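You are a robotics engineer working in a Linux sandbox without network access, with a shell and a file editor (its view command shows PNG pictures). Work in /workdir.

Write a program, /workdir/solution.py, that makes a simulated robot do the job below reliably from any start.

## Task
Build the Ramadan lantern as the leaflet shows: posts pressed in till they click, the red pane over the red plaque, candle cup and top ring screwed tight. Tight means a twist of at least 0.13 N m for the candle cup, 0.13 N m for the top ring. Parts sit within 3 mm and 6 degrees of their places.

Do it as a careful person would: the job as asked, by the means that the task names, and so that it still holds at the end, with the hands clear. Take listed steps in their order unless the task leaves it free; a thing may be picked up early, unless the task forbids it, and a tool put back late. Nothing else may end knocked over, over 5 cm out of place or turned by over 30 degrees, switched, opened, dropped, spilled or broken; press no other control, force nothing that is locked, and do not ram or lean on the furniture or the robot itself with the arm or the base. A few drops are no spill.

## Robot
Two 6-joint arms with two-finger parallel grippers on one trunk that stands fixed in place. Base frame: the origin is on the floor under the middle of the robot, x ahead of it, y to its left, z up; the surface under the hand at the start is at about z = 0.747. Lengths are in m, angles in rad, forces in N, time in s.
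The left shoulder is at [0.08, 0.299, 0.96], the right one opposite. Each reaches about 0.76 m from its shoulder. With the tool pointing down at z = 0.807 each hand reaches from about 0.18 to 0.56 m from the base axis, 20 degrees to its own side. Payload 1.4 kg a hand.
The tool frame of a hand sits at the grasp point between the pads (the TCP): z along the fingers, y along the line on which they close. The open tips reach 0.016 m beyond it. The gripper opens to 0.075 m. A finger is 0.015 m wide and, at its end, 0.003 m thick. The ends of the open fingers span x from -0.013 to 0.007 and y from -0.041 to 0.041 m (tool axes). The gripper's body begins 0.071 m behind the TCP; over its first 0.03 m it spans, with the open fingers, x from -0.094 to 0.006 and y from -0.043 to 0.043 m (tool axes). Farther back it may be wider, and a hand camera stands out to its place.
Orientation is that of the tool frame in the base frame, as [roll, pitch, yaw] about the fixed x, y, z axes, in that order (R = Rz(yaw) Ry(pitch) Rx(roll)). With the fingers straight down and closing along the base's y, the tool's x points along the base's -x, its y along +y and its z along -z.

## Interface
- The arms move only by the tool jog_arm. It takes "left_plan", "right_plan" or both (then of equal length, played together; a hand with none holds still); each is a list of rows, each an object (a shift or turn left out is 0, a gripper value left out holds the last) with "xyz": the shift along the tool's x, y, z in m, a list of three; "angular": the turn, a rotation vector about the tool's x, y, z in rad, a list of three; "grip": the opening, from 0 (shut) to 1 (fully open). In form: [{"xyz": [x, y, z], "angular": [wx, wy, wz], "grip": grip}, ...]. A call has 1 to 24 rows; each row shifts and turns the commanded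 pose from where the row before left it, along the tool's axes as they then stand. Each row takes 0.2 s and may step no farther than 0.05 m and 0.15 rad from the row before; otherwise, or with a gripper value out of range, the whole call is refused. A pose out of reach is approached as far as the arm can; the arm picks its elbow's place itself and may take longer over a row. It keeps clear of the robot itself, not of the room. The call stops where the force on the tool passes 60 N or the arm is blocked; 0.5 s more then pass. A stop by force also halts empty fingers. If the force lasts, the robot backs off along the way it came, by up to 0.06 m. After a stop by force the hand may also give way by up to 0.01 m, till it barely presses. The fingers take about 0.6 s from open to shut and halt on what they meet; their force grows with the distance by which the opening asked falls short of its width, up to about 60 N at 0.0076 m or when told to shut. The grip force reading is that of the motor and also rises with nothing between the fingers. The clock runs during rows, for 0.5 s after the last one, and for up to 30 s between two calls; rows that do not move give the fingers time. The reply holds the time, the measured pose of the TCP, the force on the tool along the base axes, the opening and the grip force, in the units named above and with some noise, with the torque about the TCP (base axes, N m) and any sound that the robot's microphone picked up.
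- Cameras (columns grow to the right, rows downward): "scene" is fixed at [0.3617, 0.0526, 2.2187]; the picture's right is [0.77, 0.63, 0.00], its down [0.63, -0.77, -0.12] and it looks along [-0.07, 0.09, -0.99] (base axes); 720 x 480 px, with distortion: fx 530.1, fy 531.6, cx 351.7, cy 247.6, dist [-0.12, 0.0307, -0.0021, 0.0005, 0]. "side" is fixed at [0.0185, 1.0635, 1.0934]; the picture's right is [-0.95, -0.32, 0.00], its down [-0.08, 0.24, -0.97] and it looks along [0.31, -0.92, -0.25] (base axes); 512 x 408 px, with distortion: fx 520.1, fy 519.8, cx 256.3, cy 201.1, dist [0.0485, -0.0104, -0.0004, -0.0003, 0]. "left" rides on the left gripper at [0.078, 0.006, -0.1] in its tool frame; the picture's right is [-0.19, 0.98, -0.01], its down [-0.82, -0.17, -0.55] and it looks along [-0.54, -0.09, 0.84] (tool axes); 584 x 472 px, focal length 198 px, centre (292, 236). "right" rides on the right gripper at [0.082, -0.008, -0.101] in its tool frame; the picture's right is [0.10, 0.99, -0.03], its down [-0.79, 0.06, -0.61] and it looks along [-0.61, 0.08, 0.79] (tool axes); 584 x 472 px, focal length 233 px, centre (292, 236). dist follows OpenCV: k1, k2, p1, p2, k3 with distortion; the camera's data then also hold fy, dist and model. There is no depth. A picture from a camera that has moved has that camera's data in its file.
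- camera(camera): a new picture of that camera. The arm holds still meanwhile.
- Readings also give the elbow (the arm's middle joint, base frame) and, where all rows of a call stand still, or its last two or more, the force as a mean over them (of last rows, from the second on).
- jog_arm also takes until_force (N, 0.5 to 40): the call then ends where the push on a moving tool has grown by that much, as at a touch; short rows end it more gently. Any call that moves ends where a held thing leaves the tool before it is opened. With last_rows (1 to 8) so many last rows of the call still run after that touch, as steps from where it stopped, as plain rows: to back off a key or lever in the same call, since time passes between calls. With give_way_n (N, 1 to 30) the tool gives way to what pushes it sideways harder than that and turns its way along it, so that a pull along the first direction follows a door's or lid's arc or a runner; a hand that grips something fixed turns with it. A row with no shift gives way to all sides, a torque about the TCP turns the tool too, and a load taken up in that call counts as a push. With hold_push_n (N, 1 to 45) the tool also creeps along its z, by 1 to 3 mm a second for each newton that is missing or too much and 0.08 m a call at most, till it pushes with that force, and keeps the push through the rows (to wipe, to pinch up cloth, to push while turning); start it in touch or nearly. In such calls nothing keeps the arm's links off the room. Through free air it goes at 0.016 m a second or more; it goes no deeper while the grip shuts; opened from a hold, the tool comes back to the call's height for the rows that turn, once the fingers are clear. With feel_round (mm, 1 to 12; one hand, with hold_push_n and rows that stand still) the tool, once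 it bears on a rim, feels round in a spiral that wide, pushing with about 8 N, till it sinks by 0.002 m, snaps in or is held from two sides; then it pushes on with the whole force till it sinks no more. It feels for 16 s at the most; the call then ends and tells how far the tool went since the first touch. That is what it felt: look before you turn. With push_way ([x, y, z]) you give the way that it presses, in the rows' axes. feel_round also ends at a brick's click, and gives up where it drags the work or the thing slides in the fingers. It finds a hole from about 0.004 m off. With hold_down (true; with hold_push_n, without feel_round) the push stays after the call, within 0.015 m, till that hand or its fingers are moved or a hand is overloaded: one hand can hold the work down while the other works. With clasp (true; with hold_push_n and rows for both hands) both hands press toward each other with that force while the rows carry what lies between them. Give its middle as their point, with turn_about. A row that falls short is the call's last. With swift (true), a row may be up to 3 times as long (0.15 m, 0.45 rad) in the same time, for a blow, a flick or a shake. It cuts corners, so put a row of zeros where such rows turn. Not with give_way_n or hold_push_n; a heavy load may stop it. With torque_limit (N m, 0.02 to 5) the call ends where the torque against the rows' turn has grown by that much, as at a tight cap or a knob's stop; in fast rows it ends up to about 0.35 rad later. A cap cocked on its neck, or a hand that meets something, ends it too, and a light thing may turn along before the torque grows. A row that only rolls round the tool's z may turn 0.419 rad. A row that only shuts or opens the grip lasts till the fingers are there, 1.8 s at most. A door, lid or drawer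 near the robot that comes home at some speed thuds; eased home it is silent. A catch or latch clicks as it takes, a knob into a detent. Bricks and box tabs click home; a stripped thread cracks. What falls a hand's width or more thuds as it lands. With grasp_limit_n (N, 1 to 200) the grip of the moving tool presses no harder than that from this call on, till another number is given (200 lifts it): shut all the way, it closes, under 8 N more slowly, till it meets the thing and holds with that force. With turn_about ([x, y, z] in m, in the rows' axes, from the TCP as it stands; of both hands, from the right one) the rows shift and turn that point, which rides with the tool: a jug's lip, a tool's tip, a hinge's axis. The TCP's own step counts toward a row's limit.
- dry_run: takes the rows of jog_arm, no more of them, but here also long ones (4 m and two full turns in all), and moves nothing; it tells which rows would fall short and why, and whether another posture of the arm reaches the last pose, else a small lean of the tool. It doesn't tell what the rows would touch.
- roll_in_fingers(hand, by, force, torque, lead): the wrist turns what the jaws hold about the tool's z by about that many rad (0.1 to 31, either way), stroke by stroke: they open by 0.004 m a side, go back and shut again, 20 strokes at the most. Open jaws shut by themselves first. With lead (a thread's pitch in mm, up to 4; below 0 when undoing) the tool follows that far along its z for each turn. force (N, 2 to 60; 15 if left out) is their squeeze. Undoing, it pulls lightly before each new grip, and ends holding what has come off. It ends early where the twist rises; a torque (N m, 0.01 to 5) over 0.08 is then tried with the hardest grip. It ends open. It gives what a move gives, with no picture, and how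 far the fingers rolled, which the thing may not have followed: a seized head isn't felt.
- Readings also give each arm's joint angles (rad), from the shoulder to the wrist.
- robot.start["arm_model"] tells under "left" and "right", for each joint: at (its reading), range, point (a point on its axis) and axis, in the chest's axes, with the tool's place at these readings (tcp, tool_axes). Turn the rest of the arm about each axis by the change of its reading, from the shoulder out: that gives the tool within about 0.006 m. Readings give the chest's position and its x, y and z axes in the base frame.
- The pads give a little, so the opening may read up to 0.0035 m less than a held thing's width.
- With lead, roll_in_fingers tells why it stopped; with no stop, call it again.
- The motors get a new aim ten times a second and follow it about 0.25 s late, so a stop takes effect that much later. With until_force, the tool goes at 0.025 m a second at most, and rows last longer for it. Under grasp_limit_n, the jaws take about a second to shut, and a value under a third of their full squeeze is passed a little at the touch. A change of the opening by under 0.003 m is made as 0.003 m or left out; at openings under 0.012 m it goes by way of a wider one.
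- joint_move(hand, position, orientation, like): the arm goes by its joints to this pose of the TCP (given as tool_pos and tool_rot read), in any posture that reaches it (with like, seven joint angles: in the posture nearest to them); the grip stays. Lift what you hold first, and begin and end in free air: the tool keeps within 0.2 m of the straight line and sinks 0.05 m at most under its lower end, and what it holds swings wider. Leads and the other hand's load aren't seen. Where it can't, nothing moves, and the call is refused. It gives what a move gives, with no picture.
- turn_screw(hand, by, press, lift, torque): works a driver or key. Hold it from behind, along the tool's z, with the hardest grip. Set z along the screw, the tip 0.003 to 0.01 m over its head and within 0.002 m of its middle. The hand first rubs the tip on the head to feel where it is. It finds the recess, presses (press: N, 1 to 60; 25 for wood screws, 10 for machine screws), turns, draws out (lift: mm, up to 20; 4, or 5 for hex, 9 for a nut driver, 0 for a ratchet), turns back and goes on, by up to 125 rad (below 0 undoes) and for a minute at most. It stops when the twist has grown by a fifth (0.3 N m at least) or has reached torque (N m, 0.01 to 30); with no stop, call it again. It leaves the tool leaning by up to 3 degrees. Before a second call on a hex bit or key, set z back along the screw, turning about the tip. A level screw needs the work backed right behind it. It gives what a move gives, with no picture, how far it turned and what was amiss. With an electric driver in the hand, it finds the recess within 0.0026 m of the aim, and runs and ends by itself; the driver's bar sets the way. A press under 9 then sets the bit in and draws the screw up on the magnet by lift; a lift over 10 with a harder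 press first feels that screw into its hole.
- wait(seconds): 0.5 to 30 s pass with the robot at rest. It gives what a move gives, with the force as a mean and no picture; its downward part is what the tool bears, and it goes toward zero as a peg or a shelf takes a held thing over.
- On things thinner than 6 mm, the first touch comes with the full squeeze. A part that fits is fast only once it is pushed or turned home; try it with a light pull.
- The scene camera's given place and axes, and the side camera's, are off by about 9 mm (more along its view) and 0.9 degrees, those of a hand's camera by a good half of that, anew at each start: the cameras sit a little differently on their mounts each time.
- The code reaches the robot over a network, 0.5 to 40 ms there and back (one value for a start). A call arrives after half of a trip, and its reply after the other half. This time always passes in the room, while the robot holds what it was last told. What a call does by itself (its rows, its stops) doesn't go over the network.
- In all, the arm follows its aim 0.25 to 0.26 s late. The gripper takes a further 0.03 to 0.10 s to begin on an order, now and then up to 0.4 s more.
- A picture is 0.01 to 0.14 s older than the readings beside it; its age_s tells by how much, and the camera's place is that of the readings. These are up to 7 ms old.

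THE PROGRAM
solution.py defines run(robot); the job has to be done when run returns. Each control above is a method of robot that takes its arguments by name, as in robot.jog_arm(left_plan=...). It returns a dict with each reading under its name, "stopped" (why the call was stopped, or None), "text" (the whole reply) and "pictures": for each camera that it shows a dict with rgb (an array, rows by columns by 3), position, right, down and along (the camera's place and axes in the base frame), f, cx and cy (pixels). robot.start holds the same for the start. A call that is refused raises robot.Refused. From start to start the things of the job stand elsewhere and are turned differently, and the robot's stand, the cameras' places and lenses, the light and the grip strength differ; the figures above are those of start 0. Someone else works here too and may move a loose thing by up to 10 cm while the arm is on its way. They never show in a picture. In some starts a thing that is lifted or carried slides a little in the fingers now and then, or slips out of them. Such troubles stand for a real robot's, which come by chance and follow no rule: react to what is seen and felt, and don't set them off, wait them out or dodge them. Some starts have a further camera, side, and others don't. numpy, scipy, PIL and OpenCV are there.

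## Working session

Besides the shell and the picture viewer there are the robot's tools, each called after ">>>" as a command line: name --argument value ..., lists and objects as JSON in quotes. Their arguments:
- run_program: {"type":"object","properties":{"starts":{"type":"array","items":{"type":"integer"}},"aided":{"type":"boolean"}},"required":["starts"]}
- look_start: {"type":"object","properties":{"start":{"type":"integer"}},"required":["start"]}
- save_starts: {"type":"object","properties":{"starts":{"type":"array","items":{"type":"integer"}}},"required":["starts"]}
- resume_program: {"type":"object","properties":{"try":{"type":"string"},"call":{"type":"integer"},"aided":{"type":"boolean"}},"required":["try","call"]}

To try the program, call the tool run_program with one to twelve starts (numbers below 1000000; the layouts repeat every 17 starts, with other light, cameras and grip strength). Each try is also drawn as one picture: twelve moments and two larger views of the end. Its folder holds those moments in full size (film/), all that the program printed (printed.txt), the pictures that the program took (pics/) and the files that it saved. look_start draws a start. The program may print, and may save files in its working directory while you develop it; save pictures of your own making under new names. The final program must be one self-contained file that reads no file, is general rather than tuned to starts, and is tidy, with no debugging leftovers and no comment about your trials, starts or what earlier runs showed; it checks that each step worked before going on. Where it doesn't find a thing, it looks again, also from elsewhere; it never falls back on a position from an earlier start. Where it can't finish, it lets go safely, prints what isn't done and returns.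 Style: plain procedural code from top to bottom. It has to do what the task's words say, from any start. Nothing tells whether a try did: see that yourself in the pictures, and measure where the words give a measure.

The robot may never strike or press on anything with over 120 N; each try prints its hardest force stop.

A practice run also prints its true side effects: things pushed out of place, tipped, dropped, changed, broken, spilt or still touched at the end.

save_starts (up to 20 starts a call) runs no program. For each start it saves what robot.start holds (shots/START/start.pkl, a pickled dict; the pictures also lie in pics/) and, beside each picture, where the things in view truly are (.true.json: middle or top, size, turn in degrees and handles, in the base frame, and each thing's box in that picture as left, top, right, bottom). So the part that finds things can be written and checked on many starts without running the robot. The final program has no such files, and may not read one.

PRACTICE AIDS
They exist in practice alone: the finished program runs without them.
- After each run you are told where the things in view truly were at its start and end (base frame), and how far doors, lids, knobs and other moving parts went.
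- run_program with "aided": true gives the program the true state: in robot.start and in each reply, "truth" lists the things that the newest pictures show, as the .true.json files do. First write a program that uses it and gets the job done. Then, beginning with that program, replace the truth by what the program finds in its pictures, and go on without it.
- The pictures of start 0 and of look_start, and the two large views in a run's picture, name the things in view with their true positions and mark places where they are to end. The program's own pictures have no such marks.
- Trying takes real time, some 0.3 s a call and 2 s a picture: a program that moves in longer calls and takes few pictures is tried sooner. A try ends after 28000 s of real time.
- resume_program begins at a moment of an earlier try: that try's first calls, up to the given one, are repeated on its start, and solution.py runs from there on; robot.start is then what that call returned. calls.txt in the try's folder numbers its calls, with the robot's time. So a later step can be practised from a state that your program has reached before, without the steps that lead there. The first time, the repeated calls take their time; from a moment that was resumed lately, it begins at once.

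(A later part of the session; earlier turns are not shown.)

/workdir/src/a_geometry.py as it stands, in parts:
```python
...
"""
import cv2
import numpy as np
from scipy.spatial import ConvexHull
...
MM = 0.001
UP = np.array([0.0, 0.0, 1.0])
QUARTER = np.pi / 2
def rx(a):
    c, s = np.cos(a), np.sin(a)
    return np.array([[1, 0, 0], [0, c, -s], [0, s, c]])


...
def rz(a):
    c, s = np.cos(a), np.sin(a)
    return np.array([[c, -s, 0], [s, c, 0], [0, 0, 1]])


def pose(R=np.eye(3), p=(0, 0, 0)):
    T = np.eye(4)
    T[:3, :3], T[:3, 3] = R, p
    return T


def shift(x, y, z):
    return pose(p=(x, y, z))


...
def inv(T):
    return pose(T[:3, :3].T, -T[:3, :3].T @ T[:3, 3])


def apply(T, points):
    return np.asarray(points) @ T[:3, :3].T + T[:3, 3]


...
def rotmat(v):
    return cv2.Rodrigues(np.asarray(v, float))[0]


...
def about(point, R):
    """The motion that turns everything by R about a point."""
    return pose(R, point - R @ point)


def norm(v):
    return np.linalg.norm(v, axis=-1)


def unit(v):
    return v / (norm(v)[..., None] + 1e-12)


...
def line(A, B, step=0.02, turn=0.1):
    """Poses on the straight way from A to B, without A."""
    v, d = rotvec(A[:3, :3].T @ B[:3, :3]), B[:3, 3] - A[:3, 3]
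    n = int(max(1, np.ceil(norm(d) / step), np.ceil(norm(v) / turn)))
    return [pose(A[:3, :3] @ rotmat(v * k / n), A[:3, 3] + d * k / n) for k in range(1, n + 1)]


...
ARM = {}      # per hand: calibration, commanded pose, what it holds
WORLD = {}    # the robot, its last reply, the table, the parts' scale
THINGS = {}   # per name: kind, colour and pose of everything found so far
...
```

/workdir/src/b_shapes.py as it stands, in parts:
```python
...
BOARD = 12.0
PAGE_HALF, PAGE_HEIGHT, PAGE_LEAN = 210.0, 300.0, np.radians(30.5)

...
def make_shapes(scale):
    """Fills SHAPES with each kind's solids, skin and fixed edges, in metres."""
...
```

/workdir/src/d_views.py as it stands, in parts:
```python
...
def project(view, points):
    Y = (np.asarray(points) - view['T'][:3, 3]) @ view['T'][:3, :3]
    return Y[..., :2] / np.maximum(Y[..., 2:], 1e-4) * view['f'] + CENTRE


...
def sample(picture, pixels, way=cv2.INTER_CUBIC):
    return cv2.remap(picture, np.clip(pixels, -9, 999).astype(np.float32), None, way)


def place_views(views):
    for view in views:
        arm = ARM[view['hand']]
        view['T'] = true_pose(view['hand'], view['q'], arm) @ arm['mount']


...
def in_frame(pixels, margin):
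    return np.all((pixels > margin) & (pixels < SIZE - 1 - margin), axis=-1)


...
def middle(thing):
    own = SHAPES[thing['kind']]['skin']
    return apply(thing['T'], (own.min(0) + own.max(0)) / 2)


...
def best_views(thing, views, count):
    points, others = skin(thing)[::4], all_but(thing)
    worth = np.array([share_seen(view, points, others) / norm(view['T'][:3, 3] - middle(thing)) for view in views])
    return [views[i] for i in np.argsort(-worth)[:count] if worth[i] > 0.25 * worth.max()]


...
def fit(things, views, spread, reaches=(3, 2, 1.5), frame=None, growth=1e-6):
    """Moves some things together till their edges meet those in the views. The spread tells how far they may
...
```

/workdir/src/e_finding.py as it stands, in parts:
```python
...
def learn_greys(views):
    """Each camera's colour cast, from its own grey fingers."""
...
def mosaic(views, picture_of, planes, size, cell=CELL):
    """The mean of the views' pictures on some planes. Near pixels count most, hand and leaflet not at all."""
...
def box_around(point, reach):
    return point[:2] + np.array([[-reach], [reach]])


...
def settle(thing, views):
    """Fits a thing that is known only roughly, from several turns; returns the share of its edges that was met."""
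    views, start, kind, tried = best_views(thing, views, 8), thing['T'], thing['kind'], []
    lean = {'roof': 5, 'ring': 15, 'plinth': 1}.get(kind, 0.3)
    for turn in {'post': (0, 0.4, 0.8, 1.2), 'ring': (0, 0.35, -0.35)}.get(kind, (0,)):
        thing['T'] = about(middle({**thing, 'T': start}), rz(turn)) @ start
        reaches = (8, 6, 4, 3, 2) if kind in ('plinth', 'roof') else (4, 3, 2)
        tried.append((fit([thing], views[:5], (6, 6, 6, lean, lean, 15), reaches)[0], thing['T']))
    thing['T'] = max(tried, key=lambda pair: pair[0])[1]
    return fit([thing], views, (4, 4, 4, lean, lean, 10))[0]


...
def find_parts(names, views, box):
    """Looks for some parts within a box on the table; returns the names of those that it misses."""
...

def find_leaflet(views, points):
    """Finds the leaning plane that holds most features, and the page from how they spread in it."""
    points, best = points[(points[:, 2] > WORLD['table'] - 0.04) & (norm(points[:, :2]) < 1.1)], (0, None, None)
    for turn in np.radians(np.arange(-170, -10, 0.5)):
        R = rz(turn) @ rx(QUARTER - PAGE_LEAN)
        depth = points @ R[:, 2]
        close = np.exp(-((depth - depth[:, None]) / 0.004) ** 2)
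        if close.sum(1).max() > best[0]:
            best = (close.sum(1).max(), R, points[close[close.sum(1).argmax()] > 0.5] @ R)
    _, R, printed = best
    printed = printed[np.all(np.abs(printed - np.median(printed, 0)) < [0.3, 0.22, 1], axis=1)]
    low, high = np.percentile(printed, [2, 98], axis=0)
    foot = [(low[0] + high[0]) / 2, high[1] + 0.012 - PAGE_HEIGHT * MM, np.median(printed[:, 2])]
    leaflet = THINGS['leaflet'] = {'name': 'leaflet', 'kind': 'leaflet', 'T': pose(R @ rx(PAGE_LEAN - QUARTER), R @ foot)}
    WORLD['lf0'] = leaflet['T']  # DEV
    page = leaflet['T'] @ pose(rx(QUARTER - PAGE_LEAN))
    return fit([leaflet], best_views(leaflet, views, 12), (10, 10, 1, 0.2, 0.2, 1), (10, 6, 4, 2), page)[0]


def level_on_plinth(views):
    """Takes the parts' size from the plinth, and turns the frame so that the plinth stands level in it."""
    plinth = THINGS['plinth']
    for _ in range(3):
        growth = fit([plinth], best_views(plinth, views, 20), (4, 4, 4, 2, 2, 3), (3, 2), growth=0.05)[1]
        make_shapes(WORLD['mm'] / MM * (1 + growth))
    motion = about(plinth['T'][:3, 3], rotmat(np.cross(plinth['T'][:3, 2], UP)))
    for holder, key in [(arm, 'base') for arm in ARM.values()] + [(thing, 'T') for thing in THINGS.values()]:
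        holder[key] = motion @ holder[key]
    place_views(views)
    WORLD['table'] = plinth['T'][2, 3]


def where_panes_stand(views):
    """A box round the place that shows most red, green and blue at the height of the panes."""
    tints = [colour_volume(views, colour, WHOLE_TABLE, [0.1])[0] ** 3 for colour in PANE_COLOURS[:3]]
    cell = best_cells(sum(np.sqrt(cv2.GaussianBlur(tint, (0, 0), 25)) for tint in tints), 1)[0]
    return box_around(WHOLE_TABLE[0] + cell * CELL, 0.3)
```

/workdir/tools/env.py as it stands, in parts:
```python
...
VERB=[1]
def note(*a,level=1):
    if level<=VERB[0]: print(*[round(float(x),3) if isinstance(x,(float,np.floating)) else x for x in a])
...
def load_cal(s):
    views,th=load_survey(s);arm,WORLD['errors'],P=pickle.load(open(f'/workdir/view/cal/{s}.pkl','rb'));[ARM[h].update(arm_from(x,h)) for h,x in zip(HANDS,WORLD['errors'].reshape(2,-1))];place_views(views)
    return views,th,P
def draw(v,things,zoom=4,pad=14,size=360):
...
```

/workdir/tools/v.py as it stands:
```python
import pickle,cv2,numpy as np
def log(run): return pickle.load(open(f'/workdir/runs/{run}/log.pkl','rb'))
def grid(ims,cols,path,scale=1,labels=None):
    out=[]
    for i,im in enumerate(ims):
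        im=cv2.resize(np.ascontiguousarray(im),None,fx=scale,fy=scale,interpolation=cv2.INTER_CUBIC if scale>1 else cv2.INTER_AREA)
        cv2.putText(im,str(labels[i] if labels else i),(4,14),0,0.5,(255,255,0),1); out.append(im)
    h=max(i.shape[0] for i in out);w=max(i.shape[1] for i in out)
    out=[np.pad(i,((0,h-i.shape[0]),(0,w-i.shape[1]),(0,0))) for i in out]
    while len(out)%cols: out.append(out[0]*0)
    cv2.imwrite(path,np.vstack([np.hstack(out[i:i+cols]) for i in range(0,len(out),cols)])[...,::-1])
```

View /workdir/view/a.png

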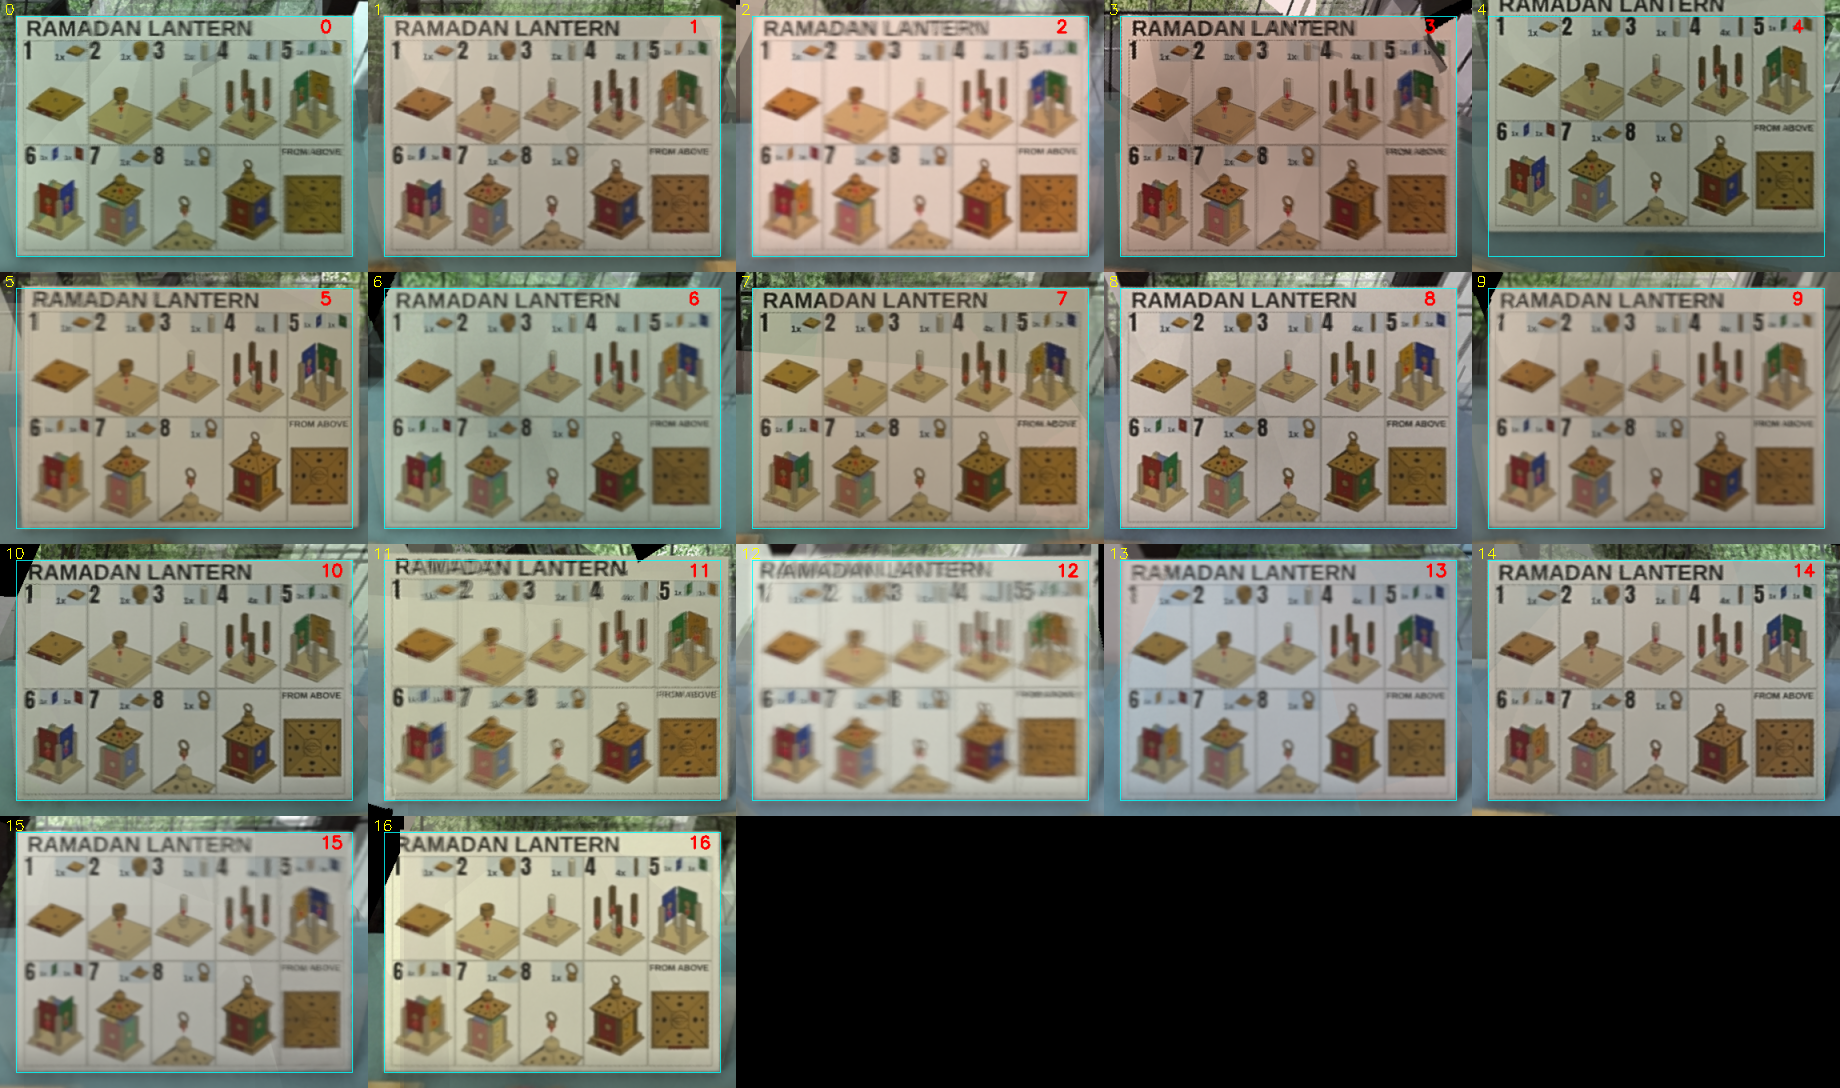

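```bash
cd /workdir && python3 - <<'E'
s=open('src/e_finding.py').read()
a=s.index('def find_leaflet');b=s.index('def where_panes_stand')
s=s[:a]+'''def find_leaflet(views, points):
    """Finds the leaning plane that holds most features, and the page from how they spread in it."""
    points, best = points[(points[:, 2] > WORLD['table'] - 0.04) & (norm(points[:, :2]) < 1.1)], (0, None, None)
    for turn in np.radians(np.arange(-170, -10, 0.5)):
        R = rz(turn) @ rx(QUARTER - PAGE_LEAN)
        depth = points @ R[:, 2]
        close = np.exp(-((depth - depth[:, None]) / 0.004) ** 2)
        if close.sum(1).max() > best[0]:
            best = (close.sum(1).max(), R, points[close[close.sum(1).argmax()] > 0.3])
    _, R, printed = best
    printed = printed[np.all(np.abs((printed - np.median(printed, 0)) @ R) < [0.3, 0.22, 1], axis=1)]
    normal = np.linalg.svd(printed - printed.mean(0))[2][2]
    R = rotmat(np.cross(R[:, 2], normal) * np.sign(R[:, 2] @ normal)) @ R
    low, high = np.percentile(printed @ R, [2, 98], axis=0)
    page = pose(R, R @ ((low + high) / 2 - [0, PAGE_HEIGHT * MM / 2, 0]))
    leaflet = THINGS['leaflet'] = {'name': 'leaflet', 'kind': 'leaflet', 'T': page @ pose(rx(PAGE_LEAN - QUARTER))}
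    views = best_views(leaflet, views, 10)
    starts = [page @ pose(rx(PAGE_LEAN - QUARTER), (x, y, 0)) for x in (-0.015, 0, 0.015) for y in (-0.015, 0, 0.015)]
    fit_from(starts, leaflet, views[:6], (10, 10, 1, 0.2, 0.2, 2), (8, 5, 3), page)
    return fit([leaflet], views, (4, 4, 2, 0.5, 0.5, 1), frame=page)[0] > 0.4


def read_leaflet(views):
    """The panes' colours in the order back, left, right, front, from the leaflet's fifth and sixth picture."""
    leaflet = THINGS['leaflet']
    page, views = leaflet['T'] @ pose(rx(QUARTER - PAGE_LEAN)), best_views(leaflet, views, 6)
    patches = [page @ shift(x * MM, y * MM, 0) for x, y in ((165, 208), (141, 204), (-154, 66), (-90, 225))]
    colours = np.median(mosaic(views, lambda view: view['rgb'], patches, np.array([12, 18]), MM), axis=(1, 2))
    r, g, b = np.log((colours[:3] + 6) / (colours[3] + 6)).T
    looks = {'green': g - (r + b) / 2, 'blue': b - g, 'yellow': r - (g + b) / 2}
    note('leaflet', looks, level=2)  # DEV
    return (*max(permutations(looks), key=lambda order: sum(looks[c][i] for i, c in enumerate(order))), 'red')


def level_on(thing, views):
    """Turns the frame so that a thing stands level in it, and takes the table's height from its foot."""
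    motion = about(thing['T'][:3, 3], rotmat(np.cross(thing['T'][:3, 2], UP)))
    for holder, key in [(arm, 'base') for arm in ARM.values()] + [(other, 'T') for other in THINGS.values()]:
        holder[key] = motion @ holder[key]
    place_views(views)
    WORLD['table'] = thing['T'][2, 3]


def measure_plinth(views):
    """Takes the parts' size from the plinth."""
    plinth = THINGS['plinth']
    for _ in range(3):
        growth = fit([plinth], best_views(plinth, views, 20), (4, 4, 4, 0.5, 0.5, 3), (3, 2), growth=0.05)[1]
        make_shapes(WORLD['mm'] / MM * (1 + growth))


'''+s[b:]
s=s.replace('''    views, start, kind, tried = best_views(thing, views, 8), thing['T'], thing['kind'], []
    lean = {'roof': 5, 'ring': 15, 'plinth': 1}.get(kind, 0.3)
    for turn in {'post': (0, 0.4, 0.8, 1.2), 'ring': (0, 0.35, -0.35)}.get(kind, (0,)):
        thing['T'] = about(middle({**thing, 'T': start}), rz(turn)) @ start
        reaches = (8, 6, 4, 3, 2) if kind in ('plinth', 'roof') else (4, 3, 2)
        tried.append((fit([thing], views[:5], (6, 6, 6, lean, lean, 15), reaches)[0], thing['T']))
    thing['T'] = max(tried, key=lambda pair: pair[0])[1]
''','''    views, kind = best_views(thing, views, 8), thing['kind']
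    lean = {'roof': 5, 'ring': 15}.get(kind, 0.3)
    turns = {'post': (0, 0.4, 0.8, 1.2), 'ring': (0, 0.35, -0.35)}.get(kind, (0,))
    starts = [about(middle(thing), rz(turn)) @ thing['T'] for turn in turns]
    fit_from(starts, thing, views[:5], (6, 6, 6, lean, lean, 15), (8, 6, 4, 3, 2)[0 if kind in ('plinth', 'roof') else 2:])
''')
open('src/e_finding.py','w').write(s)
s=open('src/a_geometry.py').read()
s=s.replace("import cv2\n","from itertools import permutations\n\nimport cv2\n",1)
open('src/a_geometry.py','w').write(s)
s=open('src/d_views.py').read()
s=s.rstrip()+'''


def fit_from(starts, thing, views, spread, reaches, frame=None):
    """Fits a thing from several poses and keeps the best."""
    tried = []
    for thing['T'] in starts:
        tried.append((fit([thing], views, spread, reaches, frame)[0], thing['T']))
    score, thing['T'] = max(tried, key=lambda pair: pair[0])
    return score


'''
open('src/d_views.py','w').write(s)
E
cat > tools/t1.py <<'E'
exec(open('/workdir/tools/env.py').read())
ims=[];VERB[0]=int(os.environ.get('V',1))
for s in map(int,sys.argv[1:]):
    views,th,P=load_cal(s);learn_greys(views);WORLD['table']=0.75
    sc=find_leaflet(views,P);L=THINGS['leaflet'];z=L['T'][:2,2]*57.3;level_on(L,views)
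    print(s,sc,L['T'][:3,3],z,read_leaflet(views),end=' ')
    find_parts(['plinth'],views,box_around(apply(L['T'],[0,-0.15,0]),0.35))
    if 'plinth' in THINGS:
        measure_plinth(views);t=THINGS['plinth'];print(round(t['score'],2),(t['T'][2,3]-WORLD['table'])*1000//1,t['T'][:2,2]*57.3,round(WORLD['mm']*1000/(th['plinth'][0]['size'][0]/0.132),3),round(WORLD['mm']*1000,3))
        ims+=[draw(v,[t],size=300) for v in best_views(t,views,1)]
grid(ims,6,'view/a.png')
E
python3 tools/t1.py $(seq 0 16)
```

```text
0 True [0.5  0.17 0.75] [-0.12 -0.13] ('green', 'yellow', 'blue', 'red') 0.41 -14.0 [-6.14 -2.79] 1.058 0.994
1 True [0.6  0.14 0.75] [ 0.18 -0.05] ('green', 'yellow', 'blue', 'red') 0.69 -5.0 [0.58 0.16] 0.998 1.028
2 True [0.63 0.   0.74] [0.71 0.08] ('green', 'blue', 'yellow', 'red') 0.71 -7.0 [ 0.57 -0.02] 0.999 1.015
3 True [0.5  0.4  0.74] [ 0.38 -0.46] ('green', 'blue', 'yellow', 'red') 0.85 -4.0 [0.5  0.56] 0.996 0.996
4 True [0.53 0.53 0.75] [ 0.72 -0.36] ('yellow', 'green', 'blue', 'red') 0.55 -5.0 [0.1  0.46] 0.995 0.942
5 True [ 0.52 -0.11  0.75] [-0.01  0.06] ('green', 'blue', 'yellow', 'red') 0.42 -10.0 [-0.76  3.92] 1.056 0.984
6 True [0.49 0.49 0.75] [ 0.32 -0.14] ('blue', 'yellow', 'green', 'red') 0.58 -5.0 [0.46 0.16] 0.998 1.029
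7 True [0.64 0.04 0.74] [-0.14 -0.18] ('blue', 'yellow', 'green', 'red') 0.7 -7.0 [ 0.19 -0.33] 0.999 1.029
8 True [0.49 0.5  0.76] [ 0.27 -0.4 ] ('blue', 'yellow', 'green', 'red') 0.6 -4.0 [0.58 0.43] 0.998 1.029
9 True [0.52 0.49 0.75] [ 0.61 -0.46] ('yellow', 'green', 'blue', 'red') 0.78 -4.0 [0.43 0.39] 0.994 0.994
10 True [ 0.55 -0.04  0.75] [ 0.01 -0.  ] ('yellow', 'green', 'blue', 'red') 0.76 -4.0 [ 0.79 -0.12] 0.996 1.027
11 True [ 0.51 -0.13  0.76] [1.04 0.12] ('yellow', 'green', 'blue', 'red') 0.66 -6.0 [ 0.27 -0.14] 0.996 1.027
12 True [0.66 0.01 0.76] [0.41 0.24] ('yellow', 'green', 'blue', 'red') 0.53 -4.0 [0.64 0.08] 0.984 0.947
13 True [0.62 0.03 0.74] [-0.45  0.03] ('blue', 'green', 'yellow', 'red') 0.54 -5.0 [0.77 0.  ] 0.987 0.964
14 True [0.57 0.09 0.74] [-0.35  0.25] ('green', 'blue', 'yellow', 'red') 0.46 -4.0 [0.99 0.11] 1.002 0.941
15 True [0.57 0.05 0.75] [-0.45 -0.06] ('blue', 'yellow', 'green', 'red') 0.75 -5.0 [ 0.35 -0.74] 0.993 1.001
16 True [0.58 0.04 0.74] [0.61 0.23] ('green', 'blue', 'yellow', 'red') 0.73 -6.0 [ 0.23 -0.37] 0.995 1.025
```

View /workdir/view/a.png

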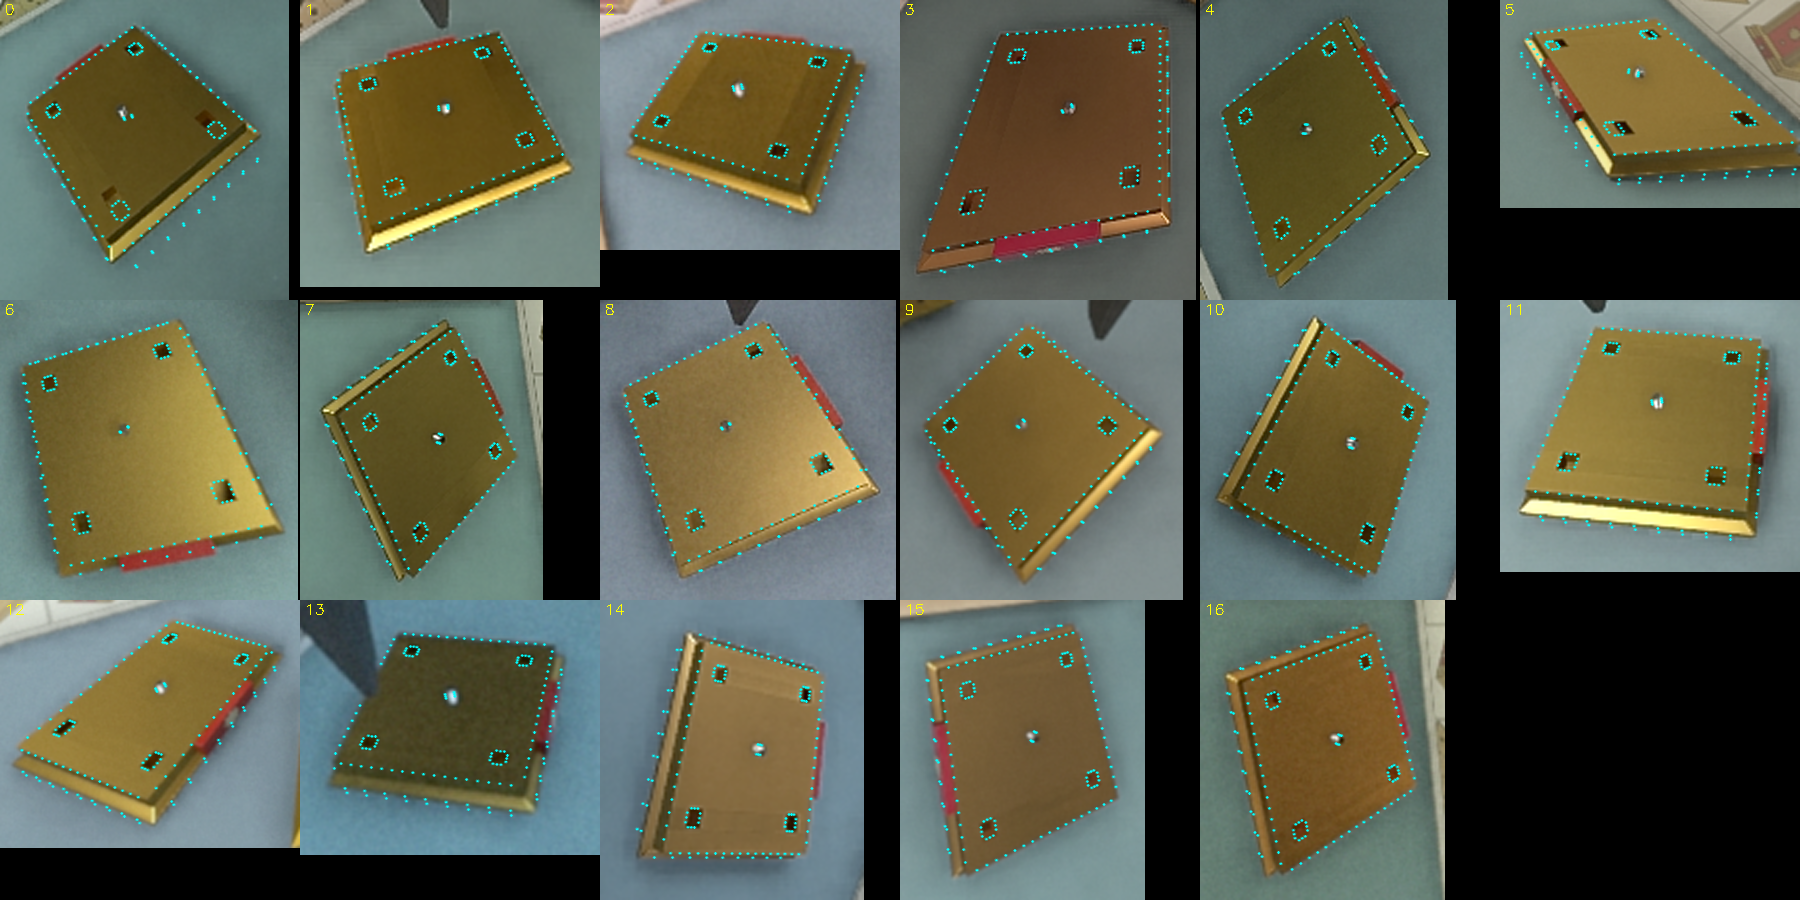

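```bash
cd /workdir && sed -i 's/np.radians(30.5)/np.radians(30)/' src/b_shapes.py && cat > tools/prof.py <<'E'
exec(open('/workdir/tools/env.py').read())
def strength(view,thing,marks):
    eye=view['T'][:3,3];M=np.c_[apply(thing['T'],marks[:,:3]*WORLD['mm']),marks[:,3:]@thing['T'][:3,:3].T]
    px=project(view,M[:,:3]);al=unit(project(view,M[:,:3]+1e-4*M[:,3:])-px);ac=al[:,::-1]*[-1,1]
    f=view.setdefault('fl',16*np.sqrt(view['rgb'].astype(np.float32)+4))
    g=lambda p:sample(f,p[:,None])[:,0]
    return np.clip(norm(g(px+0.5*ac)-g(px-0.5*ac))-norm(g(px+0.5*al)-g(px-0.5*al)),0,20),in_frame(px,3),M
def profile(pairs,hs,zs,roundish=False,facing=0.3):
    acc=np.zeros((len(zs),len(hs)));cnt=acc+1e-6
    H,Z=np.meshgrid(hs,zs)
    for view,thing,mm in pairs:
        WORLD['mm']=mm;eye=apply(inv(thing['T']),view['T'][:3,3])/mm
        for a in (np.arange(16)*np.pi/8 if roundish else np.arange(4)*QUARTER):
            R=rz(a)
            if unit(eye[:2])@R[:2,0]<facing: continue
            for t in ([0] if roundish else (-0.8,-0.6,0.6,0.8)):
                m=np.c_[np.c_[H.ravel(),t*H.ravel(),Z.ravel()]@R.T,np.tile(R[:,1],(H.size,1))]
                s,ok,_=strength(view,thing,m);acc+=(s*ok).reshape(H.shape);cnt+=ok.reshape(H.shape)
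    return acc/cnt
def show(A,hs,zs,k=5,step=5):
    im=cv2.applyColorMap((255*A/A.max()).astype(np.uint8),cv2.COLORMAP_TURBO)[...,::-1]
    im=cv2.resize(im,None,fx=k,fy=k,interpolation=cv2.INTER_NEAREST)[::-1].copy()
    for i,h in enumerate(hs):
        if abs(h/step-round(h/step))<1e-6: cv2.line(im,(i*k+k//2,0),(i*k+k//2,len(im)),(255,255,255),1);cv2.putText(im,f'{h:.0f}',(i*k+4,12),0,0.4,(255,255,255))
    for i,z in enumerate(zs):
        y=len(im)-1-i*k-k//2
        if abs(z/step-round(z/step))<1e-6: cv2.line(im,(0,y),(im.shape[1],y),(255,255,255),1);cv2.putText(im,f'{z:.0f}',(2,y-2),0,0.4,(255,255,255))
    pk=(A==cv2.dilate(A,np.ones((7,7))))&(A>0.3*A.max())
    print([(float(hs[j]),float(zs[i]),round(float(A[i,j]),1)) for i,j in zip(*np.nonzero(pk))])
    return im
E
cat > tools/t2.py <<'E'
exec(open('/workdir/tools/prof.py').read())
D={k:[] for k in ('plinth','roof','cup','candle')}
for s in (1,3,6,7,9):
    views,th,P=load_cal(s);a,w,t,W=pickle.load(open(f'view/cal/d{s}.pkl','rb'));ARM.update(a);WORLD.update(w);THINGS.update(t);place_views(views);make_shapes(w['mm']/MM)
    for k in D: D[k]+=[(v,t[k],w['mm']) for v in best_views(t[k],views,14)]
ims=[]
for k,hs,zs,r in (('plinth',np.arange(50,72,.25),np.arange(-5,28,.25),0),('roof',np.arange(45,68,.25),np.arange(-8,25,.25),0),('cup',np.arange(0,22,.25),np.arange(-3,38,.25),1),('candle',np.arange(0,22,.25),np.arange(35,68,.25),1)):
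    ims.append(show(profile(D[k],hs,zs,r,-2),hs,zs,4))
grid(ims,4,'view/a.png')
E
python3 tools/t2.py
```

```text
[(52.75, -4.75, 5.4), (56.75, -4.5, 6.2), (55.0, -2.5, 5.9), (59.75, 0.25, 6.7), (53.0, 0.5, 5.3), (57.5, 1.75, 6.3), (59.25, 2.75, 6.7), (66.25, 7.75, 13.3), (65.75, 13.0, 12.5), (55.5, 14.5, 5.0), (62.75, 17.5, 14.2), (60.25, 21.75, 16.7)]
[(58.25, -7.75, 5.4), (62.0, -2.0, 6.4), (60.25, 9.25, 15.3), (51.0, 14.25, 5.7), (47.5, 20.25, 8.9)]
[(0.25, -3.0, 7.9), (1.75, -3.0, 7.7), (9.0, 0.25, 9.6), (16.0, 15.0, 9.8), (0.0, 21.25, 5.9), (1.75, 22.25, 6.1), (0.0, 23.25, 6.0), (3.25, 24.0, 6.8), (5.75, 25.5, 6.8), (0.0, 26.25, 6.9), (2.5, 27.0, 6.4), (12.75, 31.75, 16.2), (15.75, 32.0, 14.5), (0.0, 37.75, 6.9), (4.5, 37.75, 7.1)]
[(0.0, 48.0, 5.3), (11.0, 55.25, 14.1), (0.25, 57.75, 8.4), (4.75, 61.0, 5.9), (0.75, 62.25, 7.2), (1.75, 64.25, 7.1), (0.5, 65.0, 7.1)]
```

View /workdir/view/a.png

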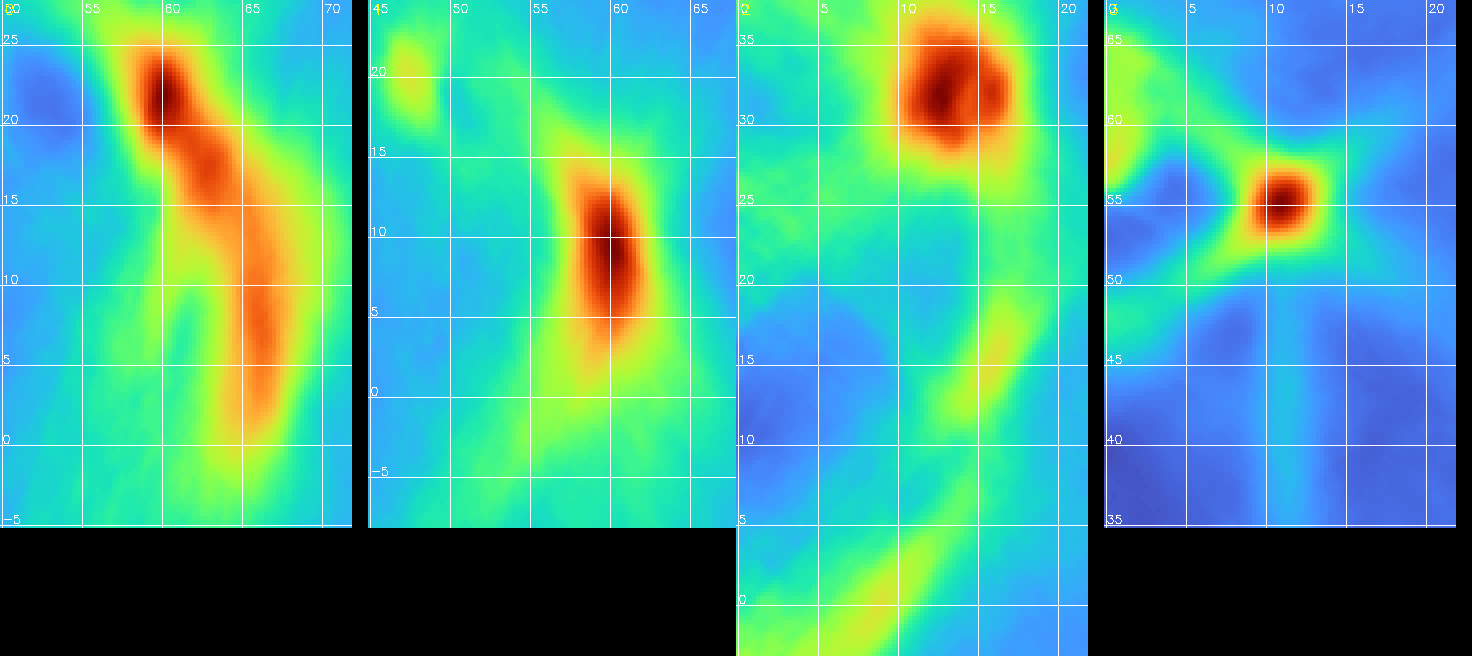

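```bash
cd /workdir && cat > tools/t2.py <<'E'
exec(open('/workdir/tools/prof.py').read())
ims=[]
for s in (1,3,4,6,7,8,9,10,11,12):
    views,th,P=load_cal(s);a,w,t,W=pickle.load(open(f'view/cal/d{s}.pkl','rb'));ARM.update(a);WORLD.update(w);THINGS.update(t);place_views(views);make_shapes(w['mm']/MM)
    print(s,{k:(th[k][0]['size'],round(th[k][0]['centre'][2]-th[k][0]['size'][2]/2,4)) for k in ('plinth','roof','post','cup','candle','red','ring') if k in th})
    hs,zs=np.arange(54,72,.25),np.arange(-5,28,.25)
    ims.append(show(profile([(v,t['plinth'],w['mm']) for v in best_views(t['plinth'],views,30)],hs,zs,0,0.5),hs,zs,3))
grid(ims,5,'view/a.png')
E
python3 tools/t2.py | grep -v '^\['
```

```text
1 {'plinth': ([0.136, 0.138, 0.031], 0.7515), 'roof': ([0.124, 0.124, 0.091], 0.7645), 'post': ([0.017, 0.017, 0.125], 0.7645), 'cup': ([0.033, 0.033, 0.033], 0.7645), 'candle': ([0.023, 0.023, 0.064], 0.764), 'red': ([0.077, 0.003, 0.111], 0.7645), 'ring': ([0.037, 0.023, 0.048], 0.748)}
3 {'plinth': ([0.132, 0.134, 0.03], 0.741), 'roof': ([0.12, 0.12, 0.088], 0.749), 'post': ([0.016, 0.016, 0.121], 0.7535), 'cup': ([0.032, 0.032, 0.032], 0.753), 'candle': ([0.022, 0.022, 0.062], 0.753), 'red': ([0.074, 0.003, 0.108], 0.753), 'ring': ([0.036, 0.022, 0.047], 0.7365)}
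4 {'plinth': ([0.125, 0.126, 0.028], 0.751), 'roof': ([0.114, 0.114, 0.083], 0.7625), 'post': ([0.015, 0.015, 0.114], 0.764), 'cup': ([0.03, 0.03, 0.03], 0.763), 'candle': ([0.021, 0.021, 0.059], 0.7625), 'red': ([0.07, 0.003, 0.102], 0.763), 'ring': ([0.034, 0.021, 0.044], 0.748)}
6 {'plinth': ([0.136, 0.138, 0.031], 0.7515), 'roof': ([0.124, 0.124, 0.091], 0.7635), 'post': ([0.017, 0.017, 0.125], 0.7635), 'cup': ([0.033, 0.033, 0.033], 0.7635), 'candle': ([0.023, 0.023, 0.064], 0.764), 'red': ([0.077, 0.003, 0.111], 0.7645), 'ring': ([0.037, 0.023, 0.048], 0.748)}
7 {'plinth': ([0.136, 0.138, 0.031], 0.7465), 'roof': ([0.124, 0.124, 0.091], 0.7555), 'post': ([0.017, 0.017, 0.125], 0.7585), 'cup': ([0.033, 0.033, 0.033], 0.7585), 'candle': ([0.023, 0.023, 0.064], 0.759), 'red': ([0.077, 0.003, 0.111], 0.7595), 'ring': ([0.037, 0.023, 0.048], 0.743)}
8 {'plinth': ([0.136, 0.138, 0.031], 0.7585), 'roof': ([0.124, 0.124, 0.091], 0.7705), 'post': ([0.017, 0.017, 0.125], 0.7715), 'cup': ([0.033, 0.033, 0.033], 0.7705), 'candle': ([0.023, 0.023, 0.064], 0.771), 'red': ([0.077, 0.003, 0.111], 0.7705), 'ring': ([0.037, 0.023, 0.048], 0.747)}
9 {'plinth': ([0.132, 0.134, 0.03], 0.756), 'roof': ([0.12, 0.12, 0.088], 0.768), 'post': ([0.016, 0.016, 0.121], 0.7695), 'cup': ([0.032, 0.032, 0.032], 0.768), 'candle': ([0.022, 0.022, 0.062], 0.768), 'red': ([0.074, 0.003, 0.108], 0.768), 'ring': ([0.036, 0.022, 0.047], 0.7525)}
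10 {'plinth': ([0.136, 0.138, 0.031], 0.7565), 'roof': ([0.124, 0.124, 0.091], 0.7685), 'post': ([0.017, 0.017, 0.125], 0.7695), 'cup': ([0.033, 0.033, 0.033], 0.7685), 'candle': ([0.023, 0.023, 0.064], 0.769), 'red': ([0.077, 0.003, 0.111], 0.7685), 'ring': ([0.037, 0.023, 0.048], 0.753)}
11 {'plinth': ([0.136, 0.138, 0.031], 0.7555), 'roof': ([0.124, 0.124, 0.091], 0.7675), 'post': ([0.017, 0.017, 0.125], 0.7685), 'cup': ([0.033, 0.033, 0.033], 0.7675), 'candle': ([0.023, 0.023, 0.064], 0.768), 'red': ([0.077, 0.003, 0.111], 0.7685), 'ring': ([0.037, 0.023, 0.048], 0.752)}
12 {'plinth': ([0.127, 0.128, 0.029], 0.7585), 'roof': ([0.115, 0.115, 0.084], 0.768), 'post': ([0.015, 0.015, 0.116], 0.771), 'cup': ([0.031, 0.031, 0.031], 0.7705), 'candle': ([0.021, 0.021, 0.06], 0.759), 'red': ([0.071, 0.003, 0.104], 0.77), 'ring': ([0.034, 0.021, 0.045], 0.7555)}
```

View /workdir/view/a.png

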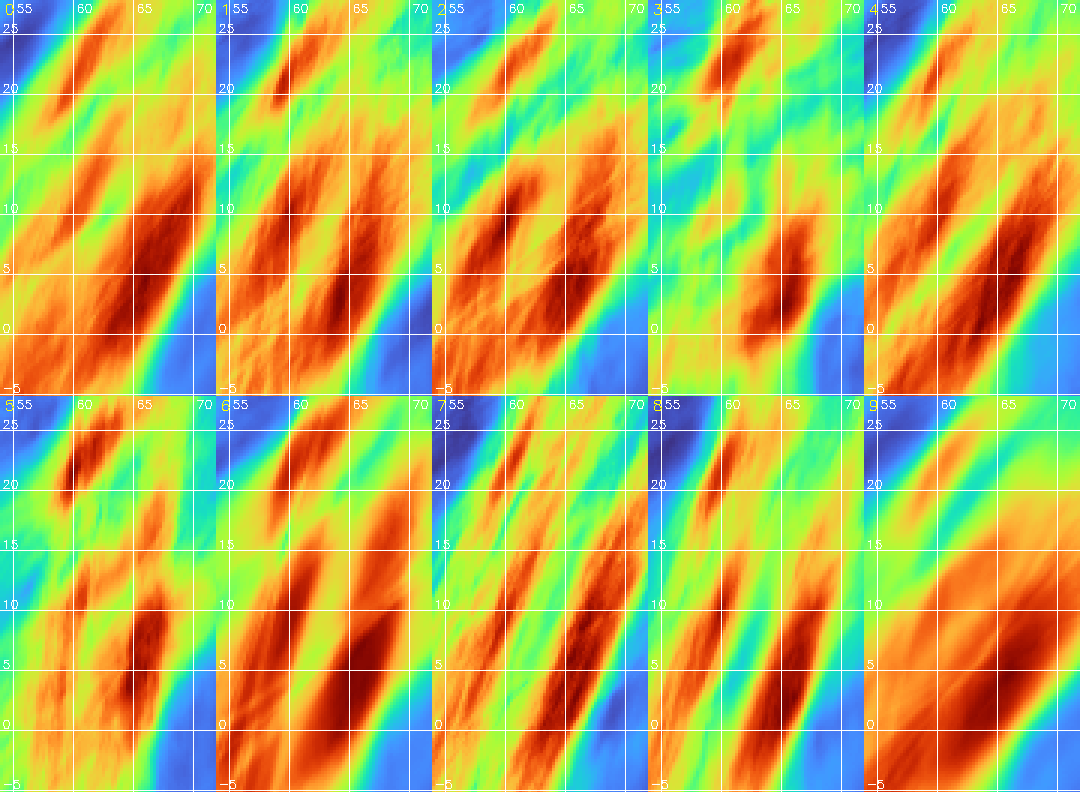

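```bash
cd /workdir && ls runs runs/011_start0; grep -i -r "cup" runs/011_start0/*.txt | tail -8; cat > tools/t2.py <<'E'
exec(open('/workdir/tools/prof.py').read())
D={k:[] for k in ('plinth','roof','cup','candle','post 1')}
for s in (1,3,6,7,8,9,10):
    views,th,P=load_cal(s);a,w,t,W=pickle.load(open(f'view/cal/d{s}.pkl','rb'));ARM.update(a);WORLD.update(w);THINGS.update(t);place_views(views);make_shapes(w['mm']/MM)
    for k in D: D[k]+=[(v,t[k],w['mm']) for v in best_views(t[k],views,14)] if k in t else []
ims=[]
for k,hs,zs,r,f in (('plinth',np.arange(0,12,.25),np.arange(15,42,.25),1,-2),('roof',np.arange(0,30,.5),np.arange(35,98,.5),1,-2),('post 1',np.arange(0,14,.25),np.arange(105,128,.25),0,-2),('post 1',np.arange(0,14,.25),np.arange(-5,24,.25),0,0.3)):
    ims.append(show(profile(D[k],hs,zs,r,f),hs,zs,4))
grid(ims,4,'view/a.png')
E
python3 tools/t2.py
```

```text
runs:
003_start0
004_start0
004_start10
004_start17
005_start0
006_start0
007_start0
008_start0
009_start0
010_start0
011_start0
012_start0
013_start0
014_start0
014_start1
014_start2
014_start3
014_start4
014_start5
014_start6
014_start7
014_start8
015_start10
015_start11
015_start12
015_start13
015_start14
015_start15
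015_start16
015_start9

runs/011_start0:
calls.txt
film
film.png
log.pkl
pics
printed.txt
solution.py
runs/011_start0/printed.txt:s3 0.0 0.4 [-3.5, 1.8, 2.03] 0.04    TRUE [('cup', [0.36, 0.131, 0.782], -165.0, 0), ('plinth', [0.361, 0.131, 0.761], 88.0, 0)]
runs/011_start0/printed.txt:s3 -1.0 -1.7 [4.93, -1.62, 5.65] 0.37    TRUE [('cup', [0.362, 0.126, 0.782], 148.0, 0), ('plinth', [0.362, 0.126, 0.761], 72.0, 0)]
runs/011_start0/printed.txt:s3 -2.0 -0.8 [0.3, -0.6, 3.34] 0.19    TRUE [('cup', [0.357, 0.129, 0.782], 107.0, 0), ('plinth', [0.358, 0.128, 0.761], 31.0, 0)]
runs/011_start0/printed.txt:s4 0.0 -0.1 [-3.65, 1.9, 1.16] 0.12    TRUE [('cup', [0.358, 0.13, 0.782], 60.0, 0), ('plinth', [0.358, 0.13, 0.761], -16.0, 0)]
runs/011_start0/printed.txt:s4 -1.0 -1.0 [2.27, -0.71, 2.06] 0.3    TRUE [('cup', [0.358, 0.13, 0.782], 20.0, 0), ('plinth', [0.357, 0.13, 0.761], -55.0, 0)]
runs/011_start0/printed.txt:s4 -2.0 -0.1 [3.07, -2.03, 1.79] 0.21    TRUE [('cup', [0.359, 0.13, 0.782], -22.0, 0), ('plinth', [0.358, 0.13, 0.761], -98.0, 0)]
runs/011_start0/printed.txt:   TRUE [('cup', [0.362, 0.127, 0.808], -23.0, 1), ('plinth', [0.361, 0.127, 0.786], -99.0, 1)]
runs/011_start0/printed.txt:   TRUE [('cup', [0.348, 0.056, 0.782], -63.0, 0), ('plinth', [0.348, 0.057, 0.761], -139.0, 0)]
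[(3.25, 22.5, 10.8), (3.75, 27.75, 8.5), (0.0, 28.25, 8.0), (2.0, 31.25, 10.0)]
[(7.0, 37.0, 5.4), (1.0, 42.5, 4.1), (1.5, 53.5, 5.3), (21.0, 54.0, 8.8), (1.5, 56.0, 5.1), (8.5, 56.0, 5.2), (20.5, 66.5, 12.1), (3.0, 76.5, 9.4), (11.0, 76.5, 12.7), (3.5, 81.0, 8.2), (0.0, 83.0, 8.0), (2.0, 86.0, 9.6)]
[(2.0, 105.0, 3.4), (0.0, 105.75, 4.0), (8.25, 106.0, 4.8), (12.5, 106.5, 3.4), (2.5, 108.5, 4.3), (3.5, 109.75, 4.1), (2.0, 110.75, 4.6), (3.5, 112.75, 4.5), (0.0, 113.0, 5.0), (1.75, 114.0, 4.8), (13.25, 115.25, 3.5), (0.5, 118.75, 5.9), (7.0, 122.0, 10.1), (3.75, 122.25, 10.8), (0.0, 125.25, 6.5)]
[(5.5, -5.0, 6.6), (0.0, -4.0, 6.9), (2.5, -3.75, 6.8), (8.0, -3.0, 7.3), (9.25, -2.0, 7.4), (6.25, -1.5, 6.5), (9.5, 0.0, 7.1), (11.5, 0.0, 7.7), (4.0, 2.25, 9.5), (0.0, 5.75, 4.4), (1.75, 5.75, 5.1), (0.0, 6.75, 4.4), (7.0, 8.75, 8.1), (0.0, 9.75, 3.8), (7.75, 10.75, 8.4), (12.0, 11.5, 6.2), (0.0, 12.75, 2.9), (4.0, 14.0, 3.8), (11.5, 18.5, 4.5), (13.5, 18.5, 4.5), (6.25, 22.5, 3.1), (12.25, 23.75, 3.5)]
```

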